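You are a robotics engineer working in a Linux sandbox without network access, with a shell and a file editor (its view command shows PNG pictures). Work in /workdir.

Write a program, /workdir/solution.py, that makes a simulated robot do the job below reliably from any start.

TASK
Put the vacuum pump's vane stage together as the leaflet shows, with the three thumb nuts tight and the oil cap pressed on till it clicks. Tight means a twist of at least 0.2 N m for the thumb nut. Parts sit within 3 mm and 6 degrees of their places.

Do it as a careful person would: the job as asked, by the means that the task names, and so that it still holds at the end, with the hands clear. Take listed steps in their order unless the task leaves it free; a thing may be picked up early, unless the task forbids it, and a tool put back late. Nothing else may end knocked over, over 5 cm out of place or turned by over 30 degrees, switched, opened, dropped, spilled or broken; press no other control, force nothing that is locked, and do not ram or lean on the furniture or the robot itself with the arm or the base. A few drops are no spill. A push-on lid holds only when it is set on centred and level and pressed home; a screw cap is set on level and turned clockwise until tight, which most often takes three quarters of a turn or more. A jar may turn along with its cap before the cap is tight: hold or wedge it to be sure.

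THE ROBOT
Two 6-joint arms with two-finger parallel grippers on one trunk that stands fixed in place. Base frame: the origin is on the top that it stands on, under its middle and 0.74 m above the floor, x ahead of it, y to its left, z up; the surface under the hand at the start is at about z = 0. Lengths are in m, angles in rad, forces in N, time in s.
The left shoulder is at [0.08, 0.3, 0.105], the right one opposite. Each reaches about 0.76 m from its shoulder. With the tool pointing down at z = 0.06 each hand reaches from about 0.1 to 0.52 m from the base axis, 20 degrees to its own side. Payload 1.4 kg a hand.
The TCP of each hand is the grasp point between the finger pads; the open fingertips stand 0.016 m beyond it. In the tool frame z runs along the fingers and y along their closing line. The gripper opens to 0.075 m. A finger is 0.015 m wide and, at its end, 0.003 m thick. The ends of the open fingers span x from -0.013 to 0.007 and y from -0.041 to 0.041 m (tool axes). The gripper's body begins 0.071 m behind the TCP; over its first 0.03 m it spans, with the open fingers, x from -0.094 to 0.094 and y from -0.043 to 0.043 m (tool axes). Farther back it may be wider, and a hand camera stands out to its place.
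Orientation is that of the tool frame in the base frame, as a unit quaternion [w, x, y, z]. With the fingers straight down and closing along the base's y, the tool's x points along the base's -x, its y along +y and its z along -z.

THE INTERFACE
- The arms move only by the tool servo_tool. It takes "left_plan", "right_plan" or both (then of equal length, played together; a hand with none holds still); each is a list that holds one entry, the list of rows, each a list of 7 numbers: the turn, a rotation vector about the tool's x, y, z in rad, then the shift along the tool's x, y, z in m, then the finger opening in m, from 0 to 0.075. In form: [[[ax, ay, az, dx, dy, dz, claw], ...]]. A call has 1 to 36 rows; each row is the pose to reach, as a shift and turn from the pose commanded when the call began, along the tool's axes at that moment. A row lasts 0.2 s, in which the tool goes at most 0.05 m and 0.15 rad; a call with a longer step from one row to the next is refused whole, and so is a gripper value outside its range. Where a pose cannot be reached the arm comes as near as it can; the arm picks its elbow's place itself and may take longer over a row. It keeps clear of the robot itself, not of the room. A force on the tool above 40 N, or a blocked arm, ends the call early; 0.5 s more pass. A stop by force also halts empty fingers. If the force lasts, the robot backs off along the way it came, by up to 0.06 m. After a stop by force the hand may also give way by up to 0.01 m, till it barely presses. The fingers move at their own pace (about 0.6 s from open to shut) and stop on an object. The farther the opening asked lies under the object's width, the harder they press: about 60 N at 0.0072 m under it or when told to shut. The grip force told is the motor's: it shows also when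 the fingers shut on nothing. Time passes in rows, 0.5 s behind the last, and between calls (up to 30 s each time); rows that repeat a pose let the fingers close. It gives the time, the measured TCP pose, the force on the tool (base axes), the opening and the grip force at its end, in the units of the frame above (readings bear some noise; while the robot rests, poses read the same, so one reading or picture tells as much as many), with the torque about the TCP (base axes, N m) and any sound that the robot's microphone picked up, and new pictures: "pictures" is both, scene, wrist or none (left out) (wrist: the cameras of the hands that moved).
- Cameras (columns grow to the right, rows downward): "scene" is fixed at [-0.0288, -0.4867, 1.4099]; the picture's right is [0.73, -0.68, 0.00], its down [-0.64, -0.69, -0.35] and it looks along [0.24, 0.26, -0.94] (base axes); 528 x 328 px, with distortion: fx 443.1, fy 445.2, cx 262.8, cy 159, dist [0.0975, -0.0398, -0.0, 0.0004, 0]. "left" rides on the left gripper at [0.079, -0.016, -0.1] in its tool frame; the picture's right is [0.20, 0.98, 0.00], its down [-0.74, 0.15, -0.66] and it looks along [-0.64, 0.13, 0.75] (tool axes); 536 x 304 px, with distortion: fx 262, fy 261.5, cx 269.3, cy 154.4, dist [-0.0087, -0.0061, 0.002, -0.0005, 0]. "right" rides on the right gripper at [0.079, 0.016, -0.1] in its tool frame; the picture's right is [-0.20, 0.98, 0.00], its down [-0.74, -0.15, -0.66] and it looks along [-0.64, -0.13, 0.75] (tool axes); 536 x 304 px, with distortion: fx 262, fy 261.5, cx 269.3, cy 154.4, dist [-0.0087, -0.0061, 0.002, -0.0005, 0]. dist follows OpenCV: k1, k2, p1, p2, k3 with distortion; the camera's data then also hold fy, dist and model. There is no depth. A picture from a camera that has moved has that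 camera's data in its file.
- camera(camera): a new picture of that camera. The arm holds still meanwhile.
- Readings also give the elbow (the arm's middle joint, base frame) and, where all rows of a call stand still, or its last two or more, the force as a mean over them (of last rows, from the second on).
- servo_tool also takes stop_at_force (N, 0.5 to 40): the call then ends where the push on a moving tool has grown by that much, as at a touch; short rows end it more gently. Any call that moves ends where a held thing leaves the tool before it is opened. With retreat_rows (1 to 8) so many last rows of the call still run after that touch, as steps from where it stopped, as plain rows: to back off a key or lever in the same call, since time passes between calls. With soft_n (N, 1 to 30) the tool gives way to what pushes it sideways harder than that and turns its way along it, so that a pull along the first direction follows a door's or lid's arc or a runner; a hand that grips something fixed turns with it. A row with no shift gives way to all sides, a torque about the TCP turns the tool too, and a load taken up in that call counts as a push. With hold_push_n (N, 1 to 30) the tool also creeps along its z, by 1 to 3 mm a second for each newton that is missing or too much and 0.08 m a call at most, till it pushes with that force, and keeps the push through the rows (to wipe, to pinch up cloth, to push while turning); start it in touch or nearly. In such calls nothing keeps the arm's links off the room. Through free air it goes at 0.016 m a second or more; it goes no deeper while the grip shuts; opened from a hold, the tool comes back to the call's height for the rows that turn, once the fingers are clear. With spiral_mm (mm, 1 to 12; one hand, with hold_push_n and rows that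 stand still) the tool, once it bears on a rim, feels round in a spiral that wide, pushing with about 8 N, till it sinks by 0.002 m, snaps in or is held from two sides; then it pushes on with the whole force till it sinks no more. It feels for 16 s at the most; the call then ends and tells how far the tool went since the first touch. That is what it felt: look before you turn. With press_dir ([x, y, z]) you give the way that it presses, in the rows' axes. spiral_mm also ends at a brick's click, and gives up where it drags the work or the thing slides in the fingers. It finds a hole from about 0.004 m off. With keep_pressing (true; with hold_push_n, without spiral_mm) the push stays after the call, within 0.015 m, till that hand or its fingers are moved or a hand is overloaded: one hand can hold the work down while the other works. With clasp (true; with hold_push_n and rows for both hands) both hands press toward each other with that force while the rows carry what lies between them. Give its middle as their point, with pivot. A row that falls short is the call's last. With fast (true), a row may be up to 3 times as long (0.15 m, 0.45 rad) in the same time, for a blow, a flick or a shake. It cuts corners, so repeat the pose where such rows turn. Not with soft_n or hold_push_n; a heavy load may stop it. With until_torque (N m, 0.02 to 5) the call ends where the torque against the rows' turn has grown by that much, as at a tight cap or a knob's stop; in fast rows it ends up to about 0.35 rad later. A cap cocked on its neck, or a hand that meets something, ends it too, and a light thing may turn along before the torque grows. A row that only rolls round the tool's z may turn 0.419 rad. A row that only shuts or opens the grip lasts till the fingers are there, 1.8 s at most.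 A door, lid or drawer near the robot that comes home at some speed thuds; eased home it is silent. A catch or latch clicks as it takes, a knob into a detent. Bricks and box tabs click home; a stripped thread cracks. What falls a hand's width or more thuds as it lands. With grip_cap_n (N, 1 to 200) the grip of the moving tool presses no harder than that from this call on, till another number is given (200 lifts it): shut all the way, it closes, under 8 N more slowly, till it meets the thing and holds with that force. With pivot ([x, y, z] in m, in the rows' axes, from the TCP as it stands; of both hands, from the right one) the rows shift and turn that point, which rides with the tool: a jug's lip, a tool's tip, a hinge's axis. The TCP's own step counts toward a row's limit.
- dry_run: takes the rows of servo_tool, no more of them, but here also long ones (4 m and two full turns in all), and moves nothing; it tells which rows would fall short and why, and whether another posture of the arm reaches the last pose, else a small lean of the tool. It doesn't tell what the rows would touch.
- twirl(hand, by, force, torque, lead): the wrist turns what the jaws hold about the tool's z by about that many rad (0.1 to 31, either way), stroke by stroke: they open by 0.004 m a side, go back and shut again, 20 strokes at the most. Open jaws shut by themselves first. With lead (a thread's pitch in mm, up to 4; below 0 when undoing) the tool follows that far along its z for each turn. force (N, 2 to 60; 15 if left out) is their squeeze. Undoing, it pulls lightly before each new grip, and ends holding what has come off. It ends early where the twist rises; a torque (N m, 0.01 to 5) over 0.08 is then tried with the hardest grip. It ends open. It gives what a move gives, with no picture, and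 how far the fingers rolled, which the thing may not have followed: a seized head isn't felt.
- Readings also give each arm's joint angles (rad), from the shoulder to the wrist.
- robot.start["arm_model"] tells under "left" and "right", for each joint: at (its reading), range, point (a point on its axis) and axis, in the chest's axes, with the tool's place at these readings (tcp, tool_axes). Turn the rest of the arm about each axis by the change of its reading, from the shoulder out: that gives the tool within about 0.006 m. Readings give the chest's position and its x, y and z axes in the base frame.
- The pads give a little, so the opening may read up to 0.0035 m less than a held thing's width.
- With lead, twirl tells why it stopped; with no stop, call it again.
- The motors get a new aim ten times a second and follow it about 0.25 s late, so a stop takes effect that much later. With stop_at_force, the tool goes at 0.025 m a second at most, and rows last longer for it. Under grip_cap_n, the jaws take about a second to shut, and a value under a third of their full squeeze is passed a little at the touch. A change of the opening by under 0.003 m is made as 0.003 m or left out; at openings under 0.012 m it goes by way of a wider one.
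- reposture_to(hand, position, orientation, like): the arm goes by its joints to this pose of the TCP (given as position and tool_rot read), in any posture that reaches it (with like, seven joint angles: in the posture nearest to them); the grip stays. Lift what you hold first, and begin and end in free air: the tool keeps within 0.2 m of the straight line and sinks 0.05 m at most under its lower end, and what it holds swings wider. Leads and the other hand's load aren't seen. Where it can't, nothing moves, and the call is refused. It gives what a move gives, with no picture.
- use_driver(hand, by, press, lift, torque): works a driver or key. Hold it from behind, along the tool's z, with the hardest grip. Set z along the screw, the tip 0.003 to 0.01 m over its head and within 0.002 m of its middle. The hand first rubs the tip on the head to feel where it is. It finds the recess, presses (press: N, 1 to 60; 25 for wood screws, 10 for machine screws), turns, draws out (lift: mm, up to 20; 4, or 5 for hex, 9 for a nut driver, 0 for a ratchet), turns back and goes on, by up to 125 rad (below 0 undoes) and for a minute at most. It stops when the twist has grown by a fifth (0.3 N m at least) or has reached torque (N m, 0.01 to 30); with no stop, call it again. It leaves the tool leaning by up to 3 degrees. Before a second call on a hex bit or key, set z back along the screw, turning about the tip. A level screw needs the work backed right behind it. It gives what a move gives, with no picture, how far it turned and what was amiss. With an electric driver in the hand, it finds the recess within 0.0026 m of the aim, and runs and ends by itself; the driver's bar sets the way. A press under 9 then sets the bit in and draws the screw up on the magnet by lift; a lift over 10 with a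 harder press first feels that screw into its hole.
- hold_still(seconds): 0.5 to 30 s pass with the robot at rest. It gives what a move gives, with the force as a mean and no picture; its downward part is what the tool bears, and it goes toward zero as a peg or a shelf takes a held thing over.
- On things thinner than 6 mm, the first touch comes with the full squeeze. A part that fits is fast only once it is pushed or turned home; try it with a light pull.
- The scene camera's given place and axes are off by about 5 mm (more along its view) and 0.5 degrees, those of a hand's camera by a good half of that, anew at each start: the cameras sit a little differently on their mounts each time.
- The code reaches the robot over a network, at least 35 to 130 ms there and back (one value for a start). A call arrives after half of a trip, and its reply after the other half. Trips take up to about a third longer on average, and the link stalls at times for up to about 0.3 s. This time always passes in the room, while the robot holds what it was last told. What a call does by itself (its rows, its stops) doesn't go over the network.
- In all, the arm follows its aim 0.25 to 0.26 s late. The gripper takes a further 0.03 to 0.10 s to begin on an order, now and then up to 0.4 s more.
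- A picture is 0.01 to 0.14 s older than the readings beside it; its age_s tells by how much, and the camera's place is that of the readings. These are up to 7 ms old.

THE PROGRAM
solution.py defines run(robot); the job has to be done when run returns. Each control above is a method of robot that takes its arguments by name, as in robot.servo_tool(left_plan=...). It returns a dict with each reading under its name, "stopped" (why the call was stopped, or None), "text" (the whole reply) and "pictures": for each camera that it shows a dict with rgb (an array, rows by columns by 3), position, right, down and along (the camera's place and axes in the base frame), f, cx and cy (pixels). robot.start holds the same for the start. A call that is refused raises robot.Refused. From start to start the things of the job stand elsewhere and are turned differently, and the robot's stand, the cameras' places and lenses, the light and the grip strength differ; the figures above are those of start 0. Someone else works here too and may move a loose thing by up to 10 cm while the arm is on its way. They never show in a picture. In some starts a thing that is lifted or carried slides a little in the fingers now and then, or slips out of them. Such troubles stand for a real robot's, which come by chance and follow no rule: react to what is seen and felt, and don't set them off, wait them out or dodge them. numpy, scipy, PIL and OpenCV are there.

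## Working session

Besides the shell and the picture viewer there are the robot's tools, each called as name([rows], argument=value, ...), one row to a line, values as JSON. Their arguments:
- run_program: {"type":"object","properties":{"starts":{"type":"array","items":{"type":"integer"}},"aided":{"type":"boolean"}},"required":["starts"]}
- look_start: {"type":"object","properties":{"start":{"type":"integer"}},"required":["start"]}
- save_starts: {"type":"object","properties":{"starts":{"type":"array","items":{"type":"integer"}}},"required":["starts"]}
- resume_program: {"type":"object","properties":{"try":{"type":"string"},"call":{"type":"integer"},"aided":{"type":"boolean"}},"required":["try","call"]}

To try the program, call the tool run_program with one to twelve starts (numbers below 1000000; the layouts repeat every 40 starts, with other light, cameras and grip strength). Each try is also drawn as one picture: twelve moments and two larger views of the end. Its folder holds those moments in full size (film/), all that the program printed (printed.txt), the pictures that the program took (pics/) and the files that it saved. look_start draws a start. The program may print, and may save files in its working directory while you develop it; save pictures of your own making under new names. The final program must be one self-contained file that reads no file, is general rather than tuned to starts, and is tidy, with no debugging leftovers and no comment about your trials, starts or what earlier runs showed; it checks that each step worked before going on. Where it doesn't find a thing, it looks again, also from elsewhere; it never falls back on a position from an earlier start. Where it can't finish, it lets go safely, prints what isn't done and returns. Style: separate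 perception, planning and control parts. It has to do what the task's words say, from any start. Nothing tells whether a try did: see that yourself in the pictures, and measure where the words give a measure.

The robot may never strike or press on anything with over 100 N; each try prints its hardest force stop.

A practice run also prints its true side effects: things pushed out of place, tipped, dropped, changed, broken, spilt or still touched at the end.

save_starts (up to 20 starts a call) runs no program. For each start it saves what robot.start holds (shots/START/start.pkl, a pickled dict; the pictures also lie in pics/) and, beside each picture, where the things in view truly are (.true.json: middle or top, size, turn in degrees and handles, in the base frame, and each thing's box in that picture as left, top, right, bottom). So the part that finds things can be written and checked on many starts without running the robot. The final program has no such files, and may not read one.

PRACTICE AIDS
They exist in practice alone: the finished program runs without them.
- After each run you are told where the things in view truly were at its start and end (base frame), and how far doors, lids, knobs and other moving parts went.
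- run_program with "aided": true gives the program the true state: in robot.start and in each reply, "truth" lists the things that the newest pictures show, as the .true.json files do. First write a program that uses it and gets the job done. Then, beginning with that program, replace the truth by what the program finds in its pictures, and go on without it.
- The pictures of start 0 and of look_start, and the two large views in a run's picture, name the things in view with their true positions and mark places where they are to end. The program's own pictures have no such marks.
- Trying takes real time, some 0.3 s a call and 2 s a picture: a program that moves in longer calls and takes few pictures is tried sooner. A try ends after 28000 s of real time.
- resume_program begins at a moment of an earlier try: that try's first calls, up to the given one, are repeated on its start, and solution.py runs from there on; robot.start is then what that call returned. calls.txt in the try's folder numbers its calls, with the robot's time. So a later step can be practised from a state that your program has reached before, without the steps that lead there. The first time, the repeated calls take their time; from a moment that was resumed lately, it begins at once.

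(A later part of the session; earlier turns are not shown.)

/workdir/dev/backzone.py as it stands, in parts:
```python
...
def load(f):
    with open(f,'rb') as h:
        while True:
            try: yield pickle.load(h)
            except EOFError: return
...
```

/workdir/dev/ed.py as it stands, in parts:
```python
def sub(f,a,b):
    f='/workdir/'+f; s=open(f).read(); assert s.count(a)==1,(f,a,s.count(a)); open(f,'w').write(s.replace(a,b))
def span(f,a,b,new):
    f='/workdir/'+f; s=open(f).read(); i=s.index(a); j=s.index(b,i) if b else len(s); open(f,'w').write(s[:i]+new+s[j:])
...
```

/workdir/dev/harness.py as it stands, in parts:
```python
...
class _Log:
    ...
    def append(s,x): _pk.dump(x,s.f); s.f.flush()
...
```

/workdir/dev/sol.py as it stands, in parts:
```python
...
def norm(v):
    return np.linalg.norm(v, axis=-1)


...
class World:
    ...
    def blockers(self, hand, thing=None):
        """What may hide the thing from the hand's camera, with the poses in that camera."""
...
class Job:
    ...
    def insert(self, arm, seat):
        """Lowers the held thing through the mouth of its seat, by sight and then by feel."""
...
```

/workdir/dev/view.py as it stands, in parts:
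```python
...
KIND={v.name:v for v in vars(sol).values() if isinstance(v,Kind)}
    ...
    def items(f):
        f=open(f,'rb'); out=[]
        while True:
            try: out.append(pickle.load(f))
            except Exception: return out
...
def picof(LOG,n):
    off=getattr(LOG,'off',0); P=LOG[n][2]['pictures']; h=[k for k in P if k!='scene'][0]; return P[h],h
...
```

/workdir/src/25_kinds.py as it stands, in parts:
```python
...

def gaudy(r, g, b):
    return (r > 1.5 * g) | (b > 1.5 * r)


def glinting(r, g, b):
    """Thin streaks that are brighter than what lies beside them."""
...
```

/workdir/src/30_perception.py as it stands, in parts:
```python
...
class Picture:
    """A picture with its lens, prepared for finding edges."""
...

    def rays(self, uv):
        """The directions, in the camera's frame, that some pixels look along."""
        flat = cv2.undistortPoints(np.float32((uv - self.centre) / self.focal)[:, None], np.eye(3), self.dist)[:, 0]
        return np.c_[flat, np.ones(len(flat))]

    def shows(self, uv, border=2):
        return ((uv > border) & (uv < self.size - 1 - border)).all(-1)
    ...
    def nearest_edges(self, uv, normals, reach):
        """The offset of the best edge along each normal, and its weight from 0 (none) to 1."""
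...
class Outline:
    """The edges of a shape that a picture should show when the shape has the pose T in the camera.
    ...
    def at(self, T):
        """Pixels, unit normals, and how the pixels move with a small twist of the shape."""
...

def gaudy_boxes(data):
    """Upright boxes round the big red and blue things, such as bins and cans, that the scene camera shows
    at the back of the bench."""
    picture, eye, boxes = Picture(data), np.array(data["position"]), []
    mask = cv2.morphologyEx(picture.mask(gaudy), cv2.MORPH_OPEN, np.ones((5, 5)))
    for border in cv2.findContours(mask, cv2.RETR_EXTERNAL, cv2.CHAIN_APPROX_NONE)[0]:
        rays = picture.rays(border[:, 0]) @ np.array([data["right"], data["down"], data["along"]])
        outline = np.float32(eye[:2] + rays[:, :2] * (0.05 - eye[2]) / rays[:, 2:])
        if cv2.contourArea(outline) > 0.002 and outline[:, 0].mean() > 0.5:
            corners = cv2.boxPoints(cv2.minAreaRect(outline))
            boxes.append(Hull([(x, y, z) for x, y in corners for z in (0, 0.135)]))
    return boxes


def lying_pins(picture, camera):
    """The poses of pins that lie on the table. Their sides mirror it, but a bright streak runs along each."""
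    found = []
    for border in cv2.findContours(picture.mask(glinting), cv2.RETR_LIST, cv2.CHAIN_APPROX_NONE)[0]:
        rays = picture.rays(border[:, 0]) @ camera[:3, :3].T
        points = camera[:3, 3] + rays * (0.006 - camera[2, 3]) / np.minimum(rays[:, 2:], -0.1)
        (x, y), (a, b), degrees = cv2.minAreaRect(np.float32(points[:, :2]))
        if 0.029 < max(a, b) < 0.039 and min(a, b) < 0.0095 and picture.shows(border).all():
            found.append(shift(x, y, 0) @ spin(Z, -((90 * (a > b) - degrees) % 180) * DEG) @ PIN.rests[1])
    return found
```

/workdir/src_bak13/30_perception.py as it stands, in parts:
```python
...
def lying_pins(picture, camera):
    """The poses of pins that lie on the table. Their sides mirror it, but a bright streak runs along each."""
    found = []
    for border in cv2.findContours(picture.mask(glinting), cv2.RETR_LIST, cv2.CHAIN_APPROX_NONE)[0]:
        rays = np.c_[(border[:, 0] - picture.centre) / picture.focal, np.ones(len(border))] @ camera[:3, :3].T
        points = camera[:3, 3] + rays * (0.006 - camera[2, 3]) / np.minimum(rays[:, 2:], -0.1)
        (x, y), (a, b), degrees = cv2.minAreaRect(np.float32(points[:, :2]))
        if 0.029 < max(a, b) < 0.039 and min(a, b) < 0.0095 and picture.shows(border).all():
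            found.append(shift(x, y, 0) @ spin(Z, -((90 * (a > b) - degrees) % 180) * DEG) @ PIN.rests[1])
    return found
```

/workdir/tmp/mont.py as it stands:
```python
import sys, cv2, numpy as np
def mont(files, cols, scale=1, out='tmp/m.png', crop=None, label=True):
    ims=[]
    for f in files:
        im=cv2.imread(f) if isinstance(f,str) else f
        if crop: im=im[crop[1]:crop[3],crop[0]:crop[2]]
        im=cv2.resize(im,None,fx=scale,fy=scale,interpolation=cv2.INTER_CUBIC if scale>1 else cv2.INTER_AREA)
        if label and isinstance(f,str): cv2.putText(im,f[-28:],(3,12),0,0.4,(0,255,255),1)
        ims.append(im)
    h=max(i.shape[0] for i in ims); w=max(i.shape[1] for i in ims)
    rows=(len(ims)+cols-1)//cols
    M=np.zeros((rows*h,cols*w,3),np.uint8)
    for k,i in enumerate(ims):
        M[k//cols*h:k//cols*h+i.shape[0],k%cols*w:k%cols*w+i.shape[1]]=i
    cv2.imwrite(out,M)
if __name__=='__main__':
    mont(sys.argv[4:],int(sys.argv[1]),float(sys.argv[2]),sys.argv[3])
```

```bash
cd /workdir && cat dev/tr dev/drep; cat dev/full.py; cat dev/drop2.py
```

```text
#!/bin/bash
# usage: tr run[:start] [from] [to] [v|m]
r=${1%%:*}; s=${1#*:}; [ "$s" = "$1" ] && s='*'
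f=$(ls -d /workdir/runs/$(printf %03d $r)_start$s | head -1)/trace.txt
awk -F'[][]' -v a=${2:-0} -v b=${3:-99999} '/^\[[0-9]+\]/{n=$2} n>=a&&n<=b' $f | if [ "$4" = v ]; then cat; elif [ "$4" = m ]; then grep -v "     see "; else grep -v -e "     see " -e "servo_tool.*\]  $" -e reposture; fi | cut -c1-${COLS:-200}
#!/bin/bash
for d in $(ls -dv /workdir/runs/$(printf %03d $1)_start*); do echo "== ${d##*_}"; awk '/FORCED DROP/{p=1} p' $d/trace.txt | grep -e TRUTH -e "] found" -e phantom -e TROUBLE -e "DONE" -e "passed its limit" -e Error | grep -v -e "slipped" | sed -E 's/dowel pin/pin/; s/thumb //; s/  */ /g; s/\[(-?[0-9]\.[0-9]* ?){3}\] -?[0-9]+$//; s/\.[0-9]([] ])/\1/g' | cut -c1-90 | head -${N:-24} | tr '\n' '|'; echo; done
def dev_run(robot,resume=None,first=None,stop=None):
    robot=Logged(robot)
    job=restore(resume,robot) if resume else Job(robot); W[0]=job.world
    try:
        if not resume: job.log=[]; job.persist('table',job.survey); checkpoint(job)
        if first: first(job)
        for k,seat in enumerate(job.seats()):
            if k<len(job.log): seat.__dict__.update(job.log[k].__dict__); continue
            if stop and stop(job,seat): break
            job.complete(seat); job.log.append(seat); say('DONE',seat.kind.name);  checkpoint(job)
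    except Exception: say(_tb.format_exc()); print(_tb.format_exc()[-150:])
    try:
        job.finish(); job.report()
        if 'truth' in robot.start: robot.camera(camera='scene')
    except Exception: say(_tb.format_exc()); print(_tb.format_exc()[-150:])
run=dev_run
DROPS={'dowel pin':(2,),'vane':(2,),'end cover':(1,),'thumb nut':(1,3),'oil cap':(1,)}
ROWS=(0,18)
_rng=np.random.default_rng(int(_time.time()*1e3)%2**31); _count={}; _due=[None]; _armed=[False]
_all=[('dowel pin',1),('dowel pin',2),('rotor',1),('stator ring',1),('vane',1),('vane',2),('vane',3),('vane',4),('end cover',1),('thumb nut',1),('thumb nut',2),('thumb nut',3),('oil cap',1)]
DROPS={}
for _k in _rng.choice(len(_all),5,replace=False): DROPS.setdefault(_all[_k][0],[]).append(_all[_k][1])
_grasp,_send,_complete=World.grasp,Arm.send,Job.complete
def complete(self,seat):
    n=seat.kind.name; _count[n]=_count.get(n,0)+1; _armed[0]=_count[n] in DROPS.get(n,()); _complete(self,seat)
def grasp(self,hand,thing,k):
    _grasp(self,hand,thing,k)
    _due[0]=[int(_rng.integers(*ROWS)),1] if _armed[0] else None; _armed[0]=False
def send(self,aims,look=False,openings=None,**o):
    if _due[0] and self.hand.held is not None and openings is None:
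        if _due[0][1]: _due[0][1]-=1
        else:
            n=min(_due[0][0],len(aims)-3); _due[0]=None; name=self.hand.held.name
            a=np.r_[aims[:n+2],[aims[min(n+1,len(aims)-1)]]*5]; op=np.zeros(len(a)); op[n:n+3]=self.hand.gap+0.01
            say('FORCED DROP',name,n,self.hand.chain.tool(aims[n])[:3,3]*1e3)
            try: return _send(self,a,look,op,**o)
            finally:
                r=self.robot.camera(camera='scene'); say('TRUTH',[(t['centre'],t['tilt'],t['yaw']) for t in r.get('truth',[]) if t['name'].endswith(name) and (t['tilt'] or name[0] not in 'dv')])
    return _send(self,aims,look,openings,**o)
World.grasp,Arm.send,Job.complete=grasp,send,complete
```

```bash
cd /workdir && python dev/backzone.py 60 58; grep -n -i "stop\|limit" runs/060_start612/trace.txt | head -5 | cut -c1-220; cat dev/cp.py; cat build.py
```

```text
1849:[509]   servo_tool left rows 30 t 1117.7 gap 0.0312 F [0.8, -0.8, 0.7] M [0.02, 0.04, -0.01] stopped in row 13 (left hand): the held thing left the tool; the commanded pose is now the measured one {'stopped in row 1
1886:[530]   servo_tool right rows 24 t 1164.2 gap 0.0312 F [-0.9, 1.6, 2.2] M [-0.13, 0.08, -0.13] stopped in row 22 (right hand): the force on the tool passed its limit at 74 N (the readings are from after the stop); t
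1888:[531]   reposture_to right rows 0 t 1165.3 gap 0.0312 F [-0.1, 0.6, 0.4] M [-0.01, 0.03, 0.03]  {'stops so far': '1, the hardest at 74 N'}
1889:[532]   servo_tool right rows 6 t 1167.1 gap 0.0746 F [-0.6, -1.0, 0.2] M [0.02, -0.08, 0.0]  {'stops so far': '1, the hardest at 74 N'}
1891:[533]   servo_tool right rows 23 t 1172.6 gap 0.0746 F [0.9, 0.3, -0.8] M [0.0, -0.02, 0.03]  {'stops so far': '1, the hardest at 74 N'}
import sys,glob,pickle; sys.path.insert(0,'/workdir/dev')
from view import *
def job_at(run,n):
    r,_,st=str(run).partition(':'); d=glob.glob(f'/workdir/runs/{int(r):03d}_start{st or "*"}')[0]
    ns=[int(f.split('cp')[-1][:-4]) for f in glob.glob(d+'/cp*.pkl')]; n=max(k for k in ns if k<=n)
    class U(pickle.Unpickler):
        def persistent_load(s,n): return eval('sol.'+n)
    job=U(open(f'{d}/cp{n}.pkl','rb')).load()
    for h in job.world.hands.values(): h.camera_y=-.0164*h.chain.side
    return job
np.set_printoptions(precision=2,suppress=True,linewidth=200)
import glob,sys,re
files=sorted(glob.glob('/workdir/src/*.py'))
def join(files): return '\n\n'.join(open(f).read().rstrip()+'\n' for f in files)
code=join(files)
open('/workdir/dev/sol.py','w').write(code)
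clean=re.sub(r'(?m)^ *trace\(.*\n','',join([f for f in files if '01_trace' not in f]))
assert not re.search(r'(?<!np\.)\btrace\(',clean); compile(clean,'clean','exec')
open('/workdir/dev/clean.py','w').write(clean)
if len(sys.argv)>1:
    if sys.argv[1]=='clean': open('/workdir/solution.py','w').write(clean)
    else: open('/workdir/solution.py','w').write(code+'\n\n'+''.join(open('/workdir/dev/'+f+'.py').read()+'\n' for f in ['harness']+sys.argv[1:] if f!='dev'))Traceback (most recent call last):
  File "/workdir/dev/backzone.py", line 12, in <module>
    ev=[e for e in load(d+'/events.pkl') if e['ev']=='follow']
                   ~~~~^^^^^^^^^^^^^^^^^
  File "/workdir/dev/backzone.py", line 4, in load
    with open(f,'rb') as h:
         ~~~~^^^^^^^^
FileNotFoundError: [Errno 2] No such file or directory: '/workdir/runs/058_start500/events.pkl'
```

```bash
cd /workdir && python dev/backzone.py 60; dev/tr 60:612 505 536 | cut -c1-170; cat dev/harness.py | cut -c1-220
```

```text
060_start601 y0 -0.20 bin  121 @ 276 can  -17 @ 572 far 291 ends in zone 6 through zone only 1
060_start602 y0  0.00 bin   56 @ 655 can  160 @   4 far 157 ends in zone 1 through zone only 0
060_start604 y0  0.30 bin  -29 @ 378 can   95 @ 435 far 262 ends in zone 41 through zone only 6
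060_start606 y0  0.00 bin   29 @ 498 can  140 @ 690 far 190 ends in zone 2 through zone only 1
060_start608 y0  0.20 bin   42 @   6 can   81 @ 237 far 153 ends in zone 6 through zone only 0
060_start610 y0  0.00 bin   95 @ 341 can  160 @   4 far 179 ends in zone 7 through zone only 0
060_start612 y0  0.30 bin    8 @ 498 can  188 @  21 far 180 ends in zone 22 through zone only 5
060_start615 y0 -0.10 bin  129 @ 185 can   95 @ 489 far 149 ends in zone 10 through zone only 2
060_start620 y0  0.10 bin  -33 @ 304 can  121 @  76 far 99 ends in zone 22 through zone only 7
060_start624 y0 -0.10 bin  112 @ 565 can  135 @   4 far 160 ends in zone 5 through zone only 3
060_start628 y0  0.00 bin   -8 @ 215 can   83 @  61 far 155 ends in zone 11 through zone only 1
060_start638 y0 -0.10 bin   95 @ 557 can  135 @   4 far 157 ends in zone 5 through zone only 0
[508]   dry every row is in reach
[508] grip vane left yaw 44 pitch 45 -45 15 aside 0.0 open 31 room 12 0.03
[509]   servo_tool left rows 30 t 1117.7 gap 0.0312 F [0.8, -0.8, 0.7] M [0.02, 0.04, -0.01] stopped in row 13 (left hand): the held thing left the tool; the commanded po
[511] TROUBLE no grip on it is left to try
[517]   dry every row is in reach
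[517] grip vane left yaw 44 pitch 20 -70 15 aside 0.0 open 31 room 36 0.03
[522]   dry every row is in reach
[522] grip vane left yaw 44 pitch 35 -55 15 aside 0.0 open 31 room 36 0.03
[529]   dry every row is in reach
[529] grip vane right yaw 44 pitch 35 -55 15 aside 0.0 open 31 room 38 0.03
[530]   servo_tool right rows 24 t 1164.2 gap 0.0312 F [-0.9, 1.6, 2.2] M [-0.13, 0.08, -0.13] stopped in row 22 (right hand): the force on the tool passed its limit at 7
[532]   servo_tool right rows 6 t 1167.1 gap 0.0746 F [-0.6, -1.0, 0.2] M [0.02, -0.08, 0.0]  {'stops so far': '1, the hardest at 74 N'}
[533]   servo_tool right rows 23 t 1172.6 gap 0.0746 F [0.9, 0.3, -0.8] M [0.0, -0.02, 0.03]  {'stops so far': '1, the hardest at 74 N'}
[535]   dry every row is in reach
[535] grip vane left yaw -136 pitch 0 90 15 aside 0.0 open 31 room 34 0.03
[536]   servo_tool left rows 30 t 1180.3 gap 0.0317 F [-1.2, 0.9, -1.3] M [-0.01, -0.01, 0.02]  {'stops so far': '1, the hardest at 74 N'}
import pickle as _pk, time as _time, traceback as _tb
np.set_printoptions(precision=2,suppress=True,linewidth=200)
class _Log:
    def __init__(s,name): s.f=open(name,'wb')
    def append(s,x): _pk.dump(x,s.f); s.f.flush()
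LOG=_Log('calls.pkl'); EV=_Log('events.pkl'); _out=open('trace.txt','w'); NCALL=[0]
def say(*a):
    print(f'[{NCALL[0]}]',*a,file=_out,flush=True)
def trace(what,*a):
    if what=='sight':
        hand,thing,fit,T,cov=a
        if fit is not None:
            d=untwist(inverse(T)@fit.T)
            say(f'     see {thing.name[:9]:9s} sup {fit.support:.2f} len {fit.length:4.0f} chi {fit.surprise(T,cov):5.1f}',np.r_[d[:3]/DEG,d[3:]/MM].round(1))
            EV.append(dict(ev='sight',n=NCALL[0],hand=hand.name,name=thing.name,prior=T,fit=fit.T,info=fit.information,support=fit.support,length=fit.length,q=hand.q,gap=hand.gap,load=hand.held.kind.weight if hand.held e
                held=thing.parent is hand,idx=thing.slot[0],blockers=[(getattr(next((k for k in KINDS_() if k.shape is s),None),'name',None),P) for s,P in W[0].blockers(hand,thing)]))
    elif what=='follow':
        arm,start,marks,aims,learn=a
        EV.append(dict(ev='follow',n=NCALL[0],hand=arm.name,start=start,marks=marks,aims=aims,end=arm.hand.q,load=arm.hand.held.kind.weight if arm.hand.held else 0,learn=learn))
    elif what=='offset':
        e=a[0].offset(a[1]); say(a[2],(e[:3]/DEG).round(1),(e[3:]/MM).round(1))
    else: say(what,*a)
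def KINDS_(): return [v for v in globals().values() if isinstance(v,Kind)]
W=[None]
class Logged:
    def __init__(s,robot): s.robot=robot; s.start=robot.start; s.Refused=robot.Refused; LOG.append(('start',{'n0':0},robot.start))
    def __getattr__(s,name):
        def call(**k):
            t=_time.time()
            try: r=getattr(s.robot,name)(**k)
            except s.robot.Refused as e:
                LOG.append((name,k,str(e))); NCALL[0]+=1; say('REFUSED',name,e); raise
            LOG.append((name,k,r)); NCALL[0]+=1
            if name=='dry_run': say('  dry',r['text'][:130]); NCALL[0]-=0; return r
            h=k.get('hand') or ('left' if 'left_plan' in k else 'right')
            known=('stopped','text','time_s','pictures','truth','chest position','chest axes')
            extra={a:b for a,b in r.items() if a not in known and not a.startswith(('left_','right_')) and 'joints allow' not in a}
            say(f"  {name} {h} rows {len(k.get(h+'_plan',[[]])[0])} t {r.get('time_s')} gap {r.get(h+'_finger_gap')} F {r.get(h+'_ft_force')} M {r.get(h+'_ft_torque')}",r.get('stopped') or '',extra or '')
            return r
        return call
def dump(): pass
def checkpoint(job):
    arms=list(job.arms.values()); keep=[(a.robot,a.reply) for a in arms]
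    for a in arms: a.robot=None; a.reply=None
    pic=job.world.picture; job.world.picture=None
    class P(_pk.Pickler):
        def persistent_id(s,o):
            for n,v in globals().items():
                if isinstance(v,Kind) and (o is v or o is v.shape): return n+('' if o is v else '.shape')
                if isinstance(v,type) and o is v: return n
    P(open(f'cp{NCALL[0]}.pkl','wb')).dump(job)
    for a,(x,y) in zip(arms,keep): a.robot=x; a.reply=y
    job.world.picture=pic; say('CHECKPOINT')
def restore(path,robot):
    class U(_pk.Unpickler):
        def persistent_load(s,n): return eval(n)
    job=U(open(path,'rb')).load(); W[0]=job.world
    for a in job.arms.values(): a.robot=robot; a.reply=robot.start
    NCALL[0]=int(path.split('cp')[-1].split('.')[0]); open('n0','w').write(str(NCALL[0])); return job
def tru(arm,name=None):
    return [(t['name'][-5:],[round(c*1e3) for c in t['centre']],t['yaw'],t['tilt']) for t in arm.reply.get('truth',[]) if (t['name'].endswith(name) if name else abs(t['centre'][0]-.3)<.06 and t['centre'][2]>.05)]

def dev_run(robot,resume=None,first=None):
    robot=Logged(robot)
    job=restore(resume,robot) if resume else Job(robot); W[0]=job.world
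    try:
        if resume:
            job.world.lost_near=getattr(job.world,'lost_near',None)
            for h in job.world.hands.values(): h.held_gap=getattr(h,'held_gap',0)
            if not hasattr(job,'to_do'): job.to_do={k:n-sum(t.fitted for t in job.world.all(k)) for k,n in PARTS.items()}
        else: job.survey(); checkpoint(job)
        if first: first(job)
        skip={k:PARTS[k]-n for k,n in job.to_do.items()}
        for seat in job.seats():
            if skip[seat.kind]: skip[seat.kind]-=1; continue
            job.complete(seat); say('DONE',seat.kind.name);  checkpoint(job); dump()
    except Exception: say(_tb.format_exc()); print(_tb.format_exc()[-150:])
    try:
        job.finish()
        if 'truth' in robot.start: robot.camera(camera='scene')
    except Exception: say(_tb.format_exc()); print(_tb.format_exc()[-150:])
    dump()
```

```bash
cd /workdir && dev/tr 60:604 104 420 | grep -v "dry every\|at grip\|doubt" | cut -c1-150 | head -90; sed -n 176,200p src/20_shapes.py
```

```text
[107] gap 51.3 52.0
[108] in hand [-0.57  0.04 -0.31 -1.41  0.12 -0.09]
[108] FORCED DROP rotor 11 [296.48 304.47 111.12]
[110]   camera right rows 0 t None gap None F None M None  {'taken': ''}
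[110] TRUTH [([0.329, 0.264, 0.079], 138, 99.0)]
[110] TROUBLE it slipped out of the fingers
[117] found rotor 0.76 426 [248.9  97.1  27.3] [-1.    0.01  0.  ] -53
[121] phantom
[127] found rotor 0.72 480 [413.8 586.3  24.2] [-1.  0.  0.] -25
[128] phantom
[130] found rotor 0.73 536 [293.  380.4  42.5] [-0.   -0.96  0.27] 72
[132] phantom
[136] found rotor 0.7 418 [307.4 219.1  32.7] [0.01 0.99 0.17] -138
[138] phantom
[141] found rotor 0.72 246 [401.3 610.4  26. ] [-1.    0.03  0.  ] -87
[143] found rotor 0.75 484 [374.6 375.2  24.1] [-1.    0.01 -0.02] -99
[147] phantom
[155] found rotor 0.73 218 [400.9 611.5  26. ] [-1.    0.03  0.  ] -87
[157] found rotor 0.73 486 [374.5 376.   24.8] [-1.    0.   -0.02] -99
[161] phantom
[167] found rotor 0.83 398 [257.3 106.2  26.2] [-1.    0.03  0.  ] -96
[169] found rotor 0.78 390 [255.1 103.9  24. ] [-1.    0.01 -0.  ] -62
[171] phantom
[177] found rotor 0.85 356 [258.1 107.8  24.2] [-1.  0. -0.] -20
[179] found rotor 0.76 396 [254.9 103.8  24. ] [-1.    0.01 -0.  ] -61
[181] phantom
[185] found rotor 0.74 496 [247.   63.1  27.9] [-1.    0.04 -0.01] -9
[187] phantom
[190] found rotor 0.74 346 [286.5 373.6  35.8] [-0.01 -0.99  0.13] 76
[198] found rotor 0.68 342 [ 30.5 -16.   24. ] [-1.    0.05 -0.  ] -75
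[206] found rotor 0.69 516 [38.  18.  24.9] [-1.    0.04  0.01] -35
[208] phantom
[211] found rotor 0.77 228 [403.9 602.2  26. ] [-1.    0.04 -0.  ] -93
[215] found rotor 0.71 508 [405.1 585.4  26.8] [-1.    0.01 -0.01] -105
[219] phantom
[224] found rotor 0.85 314 [259.1 104.5  26. ] [-1.    0.02 -0.  ] -44
[226] found rotor 0.76 414 [254.3 107.8  24. ] [-1.    0.02 -0.  ] -74
[228] phantom
[230] found rotor 0.63 524 [343.1 248.7  79.4] [-0.53  0.84 -0.15] -123
[232] phantom
[234] found rotor 0.72 272 [249.3  72.1  25.8] [-1.   -0.01  0.01] -53
[236] phantom
[240] found rotor 0.79 298 [259.   64.7  24.9] [-1.   -0.03  0.01] -10
[244] found rotor 0.73 582 [254.1  66.1  26.6] [-1.    0.01 -0.  ] -85
[246] phantom
[250] found rotor 0.72 542 [257.4  88.6  24.3] [-1.    0.02  0.01] -15
[254] phantom
[256] found rotor 0.76 316 [356.6 374.9  43.5] [-0.01 -0.99  0.11] 21
[258] found rotor 0.78 406 [359.5 371.4  29.7] [ 0.01  1.   -0.06] -105
[259] phantom
[269] found rotor 0.77 264 [255.2  12.5  24.1] [-1.    0.01  0.  ] -21
[271] found rotor 0.86 352 [240.3  61.7  24.2] [-1.    0.01  0.  ] -18
[273] phantom
[275] found rotor 0.72 388 [235.1 151.6  24. ] [-0.99  0.12 -0.  ] -75
[279] phantom
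[281] found rotor 0.61 452 [246.3  24.6  26.4] [-1.   -0.09  0.  ] -80
[283] phantom
[285] found rotor 0.61 150 [374.  323.6  77.9] [-0.8   0.59  0.11] -104
[297] found rotor 0.83 428 [251.4  42.   24.3] [-1.    0.02  0.  ] -67
[299] found rotor 0.78 456 [248.9   7.6  24. ] [-1.    0.03 -0.01] -83
[301] phantom
[305] found rotor 0.77 450 [253.1  47.9  26. ] [-1.    0.03  0.  ] -90
[310] fish out rotor left [250.  51.  26.] [ -2.74  -1.51 -90.51 -18.94   1.39  34.48]
[315] TROUBLE the fingers missed it
[320] fish out rotor left [249.  51.  26.] [ -4.83  -5.06 -91.07  -0.01   2.14  33.87]
[325] TROUBLE the fingers missed it
[328] MOVED rotor
[328] TROUBLE it is not where it seemed to be
[332] found rotor 0.77 418 [250.8  96.3  25.9] [-1.    0.02 -0.  ] -88
[337] fish out rotor left [251.  99.  26.] [-10.12 -13.56 -92.8  -19.16   5.37  31.67]
[342] TROUBLE the fingers missed it
[349] fish out rotor right [250. 100.  26.] [ 21.89 -11.14  85.59   1.57  -5.93  32.71]
[356] regain 0.5514107120403973
[358] regain 0.26391234831409904
[358] presented [ 1.5 -1.6  0.6] [ 5.3  6.1 23.9]
[360] regain 0.2264239489312619
[360] at 10 [ 0.8 -1.7  0.2] [ 6.4  2.5 16.3]
[362] regain 0.2623635602506852
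[362] at 10 [ 0.4 -0.8  0.2] [ 3.4  1.8 13.1]
[363] regain 0.21294054625260833
[363] at 4 [ 0.2 -0.4  0.1] [2.3 1.5 4.9]
[364] regain 0.2574546613126481
[364] at 4 [-0.   0.   0.1] [-0.1  0.8  4.5]
[365] regain 0.19381234087652482
[365] at 4 [-0.2 -0.  -0.1] [ 0.3 -0.2  4.4]
[366] regain 0.21322519808095
[366] at -2 [ 1.1 -0.4  0.4] [1.8 4.1 0.4]
[369] MOVED rotor
[369] TROUBLE it is not where it seemed to be
[376] found rotor 0.64 248 [ 555.9 -271.4   26. ] [ 0.11  0.99 -0.  ] -140
def cover_shape():
    s = Shape()
    lugged_disc(s, 38.2, 0, COVER_MM, STUDS, 10.8, 4.5)
    s.cylinder(0, 0, 13, COVER_MM, 23.2, foot=True)
    s.cylinder(0, 0, 5.9, 23.2, 31, foot=True)
    return s.finish()


def rotor_shape():
    s = Shape()
    s.cylinder(0, 0, 26, 0, STAGE_MM, foot=True)
    for z, other in ((0, STAGE_MM), (STAGE_MM, 0)):
        s.rectangle(-5.23, 5.23, -5.23, 5.23, z)
        y = 3.29 * np.sign(z - other)
        for quarter in spin(Z, np.arange(4) * np.pi / 2):
            s.line(*apply(quarter, np.array([[25.8, -y, z], [9.7, -y, z], [9.7, y, z],
                                             [25.8, y, z], [25.8, y, other]])))
    return s.finish()


def pin_shape():
    s = Shape()
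    s.cylinder(0, 0, 3.92, 0.8, 33, foot=True)
    s.circle(0, 0, 34, 3.1)
    return s.finish()
```

```bash
cd /workdir && cat dev/view.py | head -60; cat dev/picrep.py | head -40
```

```text
import sys,pickle; sys.path.insert(0,'/workdir/dev'); sys.path.insert(0,'/workdir/tmp')
from sol import *
import sol
from mont import mont
KIND={v.name:v for v in vars(sol).values() if isinstance(v,Kind)}
def load(run):
    import glob
    r,_,st=str(run).partition(':')
    import os
    d=glob.glob(f'/workdir/runs/{int(r):03d}_start{st or "*"}')[0]
    if os.path.exists(d+'/log.pkl'): return pickle.load(open(d+'/log.pkl','rb'))
    def items(f):
        f=open(f,'rb'); out=[]
        while True:
            try: out.append(pickle.load(f))
            except Exception: return out
    LOG=items(d+'/calls.pkl'); LOG[0][1]['n0']=int(open(d+'/n0').read()) if os.path.exists(d+'/n0') else 0
    return LOG,items(d+'/events.pkl')
def picof(LOG,n):
    off=getattr(LOG,'off',0); P=LOG[n][2]['pictures']; h=[k for k in P if k!='scene'][0]; return P[h],h
def blockers(e):
    return [((KIND[n].shape if n else finger_shape(e['gap'],-.0164 if e['hand']=='left' else .0164)),P) for n,P in e['blockers']]
def show(LOG,EV,n,s=1.5,w=800,h=456,at=None,marks=True,n0=0,gamma=.8):
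    p,hand=picof(LOG,n-n0); pic=Picture(p,48); c=np.array([268,152.])
    E=[e for e in EV if e['ev']=='sight' and e['n']==n]
    if at is not None:
        c=pic.project(apply(inverse(Hand(Belief(),hand).camera.local),np.array([[0,0,at]])))[0]
    M=np.array([[-s,0,w/2+c[0]*s],[0,-s,h/2+c[1]*s]],float)
    im=cv2.warpAffine((255*(p['rgb'][:,:,::-1]/255.)**gamma).astype(np.uint8),M,(w,h),flags=cv2.INTER_LANCZOS4)
    for e in E if marks else []:
        o=Outline(pic,KIND[e['name']].shape,e['fit'],blockers(e))
        col=(0,0,255) if e['support']<.45 else (0,255,255) if e['held'] else (0,200,0)
        for u in o.at(e['fit'])[0]@M[:,:2].T+M[:,2]: cv2.circle(im,(int(u[0]*4),int(u[1]*4)),3,col,-1,cv2.LINE_AA,2)
    cv2.putText(im,str(n),(4,16),0,.55,(255,0,255),2); return im
if __name__=='__main__':
    import argparse
    a=argparse.ArgumentParser(); a.add_argument('run'); a.add_argument('ns',nargs='+',type=int); a.add_argument('-s',type=float,default=1.2); a.add_argument('-z',type=float); a.add_argument('-c',type=int,default=3); a.add_argument('-n',action='store_true'); a.add_argument('-W',type=int); a.add_argument('-H',type=int)
    a=a.parse_args(); LOG,EV=load(a.run); n0=LOG[0][1].get('n0',0)
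    w,h=(int(536*a.s),int(304*a.s)) if a.z is None else (a.W or 520,a.H or 420)
    mont([show(LOG,EV,n,a.s,w,h,None if a.z is None else a.z*MM,not a.n,n0) for n in a.ns if isinstance(LOG[n-n0][2],dict) and set(LOG[n-n0][2].get("pictures") or ())-{"scene"}],a.c,1,'/workdir/tmp/a.png')
from cp import *
import json,os
def pictures(run):
    r,_,st=run.partition(':'); d=glob.glob(f'/workdir/runs/{int(r):03d}_start{st}')[0]
    for f in sorted(glob.glob(d+'/pics/*.png')):
        n,h=os.path.basename(f)[:-4].split('_')
        if h=='scene' or int(n)==0: continue
        j=json.load(open(f[:-3]+'json')); j['rgb']=cv2.imread(f)[...,::-1].copy()
        yield int(n),h,j
def picrep(run,last,verbose=True,seed=0,quiet=False):
    rng=np.random.default_rng(seed)
    w=World(); nominal={h:w.hands[h].camera.local.copy() for h in w.hands}; N=[0]
    def tr(what,*a):
        if what=='sight':
            hand,thing,fit,T,cov=a; d=untwist(inverse(T)@fit.T)
            if verbose: print(N[0],f'     see {thing.name[:9]:9s} sup {fit.support:.2f} len {fit.length:4.0f} chi {fit.surprise(T,cov):5.1f}',np.r_[d[:3]/DEG,d[3:]/MM].round(1))
        elif not quiet: print(N[0],what,*a)
    sol.trace=tr
    for view,(n,h,j) in enumerate(pictures(run),-2):
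        if n>last: break
        N[0]=f'{n}{h[0]}'; hand=w.hands[h]
        cam=pose(Rotation.from_matrix(np.c_[j['right'],j['down'],j['along']]).as_matrix(),j['position'])
        hand.moved_to(hand.chain.joints(cam@inverse(nominal[h]))+rng.normal(0,4e-4*(seed>0),6)); hand.gap=0.075 if view<0 else 0.0
        w.look(hand,j)
        if view<0: continue
        missing=lambda:[k for k,c in ON_THE_TABLE.items() if len(w.all(k))<c]
        for kind in missing():
            if kind is LEAFLET and view>=8: continue
            w.lenience[kind]=kind.lenience*np.interp(view,(3,9,24),(0,.65,1))
            while kind in missing() and w.discover(kind): pass
        if not missing(): print('all found at',n); break
    for h in w.hands.values(): quiet or print(h.name,(h.errors[:2]/DEG).round(1).tolist())
    return w
if __name__=='__main__': picrep(sys.argv[1],int(sys.argv[2]),seed=int((sys.argv+[0])[3]))
```

```bash
cd /workdir && python build.py && cat > dev/dedup.py <<'E'
from cp import *
import collections
def sup(pic,e):
    o=Outline(pic,KIND[e['name']].shape,e['fit'],blockers(e))
    if o.length<24: return None
    uv,nm,J=o.at(e['fit']); off,w=pic.nearest_edges(uv,nm,1.5)
    s=np.minimum(1.5*w,1)*np.exp(-.5*(off/.6)**2)
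    k=1/np.exp(-norm(uv[:,None]-uv)**2/4).sum(1)
    return s.mean(),np.average(s,weights=k),k.mean()/np.quantile(k,.9)
res=collections.defaultdict(list); rng=np.random.default_rng(0)
for run in sys.argv[1:]:
    LOG,EV=load(run); n0=LOG[0][1].get('n0',0)
    E=[e for e in EV if e['ev']=='sight' and e['support']>.45]
    for e in E:
        rim=e['name']=='rotor' and not e['held'] and ':604' in run and e['n']>110
        if not rim and rng.random()>.25: continue
        p,hand=picof(LOG,e['n']-n0); r=sup(Picture(p,48),e)
        if r: res[e['name']+(' phantom' if rim else '')].append(r)
for k,v in sorted(res.items()):
    v=np.array(v); print(f'{k:16s}',len(v),'plain',np.quantile(v[:,0],[.1,.5,.9]),'dedup',np.quantile(v[:,1],[.1,.5,.9]),'diff',np.quantile(v[:,1]-v[:,0],[.02,.5,.98]),'ratio',np.quantile(v[:,2],[.02,.5,.98]))
E
cd dev && python dedup.py 60:604 60:615 60:638
```

```text
dowel pin        68 plain [0.61 0.71 0.79] dedup [0.6  0.72 0.8 ] diff [-0.03  0.    0.05] ratio [0.65 0.78 0.89]
end cover        78 plain [0.64 0.71 0.79] dedup [0.65 0.72 0.8 ] diff [-0.01  0.01  0.02] ratio [0.74 0.81 0.88]
leaflet          3 plain [0.94 0.94 0.96] dedup [0.94 0.94 0.96] diff [-0. -0. -0.] ratio [0.92 0.94 0.97]
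oil cap          20 plain [0.61 0.75 0.9 ] dedup [0.61 0.78 0.89] diff [-0.04 -0.    0.04] ratio [0.67 0.74 0.85]
pin rack         37 plain [0.87 0.94 0.97] dedup [0.88 0.94 0.97] diff [-0.    0.    0.02] ratio [0.78 0.85 0.92]
pump base        133 plain [0.76 0.83 0.9 ] dedup [0.77 0.83 0.91] diff [-0.02  0.    0.02] ratio [0.72 0.87 0.92]
rotor            25 plain [0.72 0.88 0.92] dedup [0.71 0.9  0.93] diff [-0.11  0.01  0.02] ratio [0.63 0.8  0.85]
rotor phantom    52 plain [0.5  0.6  0.66] dedup [0.42 0.46 0.54] diff [-0.19 -0.13  0.01] ratio [0.51 0.66 0.85]
stator ring      87 plain [0.64 0.71 0.83] dedup [0.63 0.71 0.83] diff [-0.01  0.    0.02] ratio [0.71 0.85 0.93]
thumb nut        165 plain [0.67 0.77 0.83] dedup [0.66 0.77 0.84] diff [-0.05  0.    0.02] ratio [0.6  0.83 0.92]
vane             75 plain [0.63 0.84 0.94] dedup [0.64 0.84 0.94] diff [-0.03  0.    0.03] ratio [0.7  0.82 0.91]
vane rack        60 plain [0.5  0.84 0.93] dedup [0.5  0.85 0.93] diff [-0.01  0.    0.01] ratio [0.83 0.87 0.93]
```

```bash
cd /workdir && cp -r src src_bak14 && cat dev/ed.py && python - <<'E'
import sys; sys.path.insert(0,'/workdir/dev')
from ed import *
# drop the scene-camera attempt
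sub(K,'''def gaudy(r, g, b):
    return (r > 1.5 * g) | (b > 1.5 * r)


''','')
span(P,'def gaudy_boxes(data):','def lying_pins(','')
sub(P,'''    def rays(self, uv):
        """The directions, in the camera's frame, that some pixels look along."""
        flat = cv2.undistortPoints(np.float32((uv - self.centre) / self.focal)[:, None], np.eye(3), self.dist)[:, 0]
        return np.c_[flat, np.ones(len(flat))]

''','')
sub(P,'rays = picture.rays(border[:, 0]) @ camera[:3, :3].T','rays = np.c_[(border[:, 0] - picture.centre) / picture.focal, np.ones(len(border))] @ camera[:3, :3].T')
E
diff src/30_perception.py src_bak13/30_perception.py; diff src/25_kinds.py src_bak13/25_kinds.py
```

```text
def sub(f,a,b):
    f='/workdir/'+f; s=open(f).read(); assert s.count(a)==1,(f,a,s.count(a)); open(f,'w').write(s.replace(a,b))
def span(f,a,b,new):
    f='/workdir/'+f; s=open(f).read(); i=s.index(a); j=s.index(b,i) if b else len(s); open(f,'w').write(s[:i]+new+s[j:])
G,S,K,P,W,L,C,J=['src/'+n+'.py' for n in ('10_geometry','20_shapes','25_kinds','30_perception','35_world','50_planning','60_control','70_job')]
```

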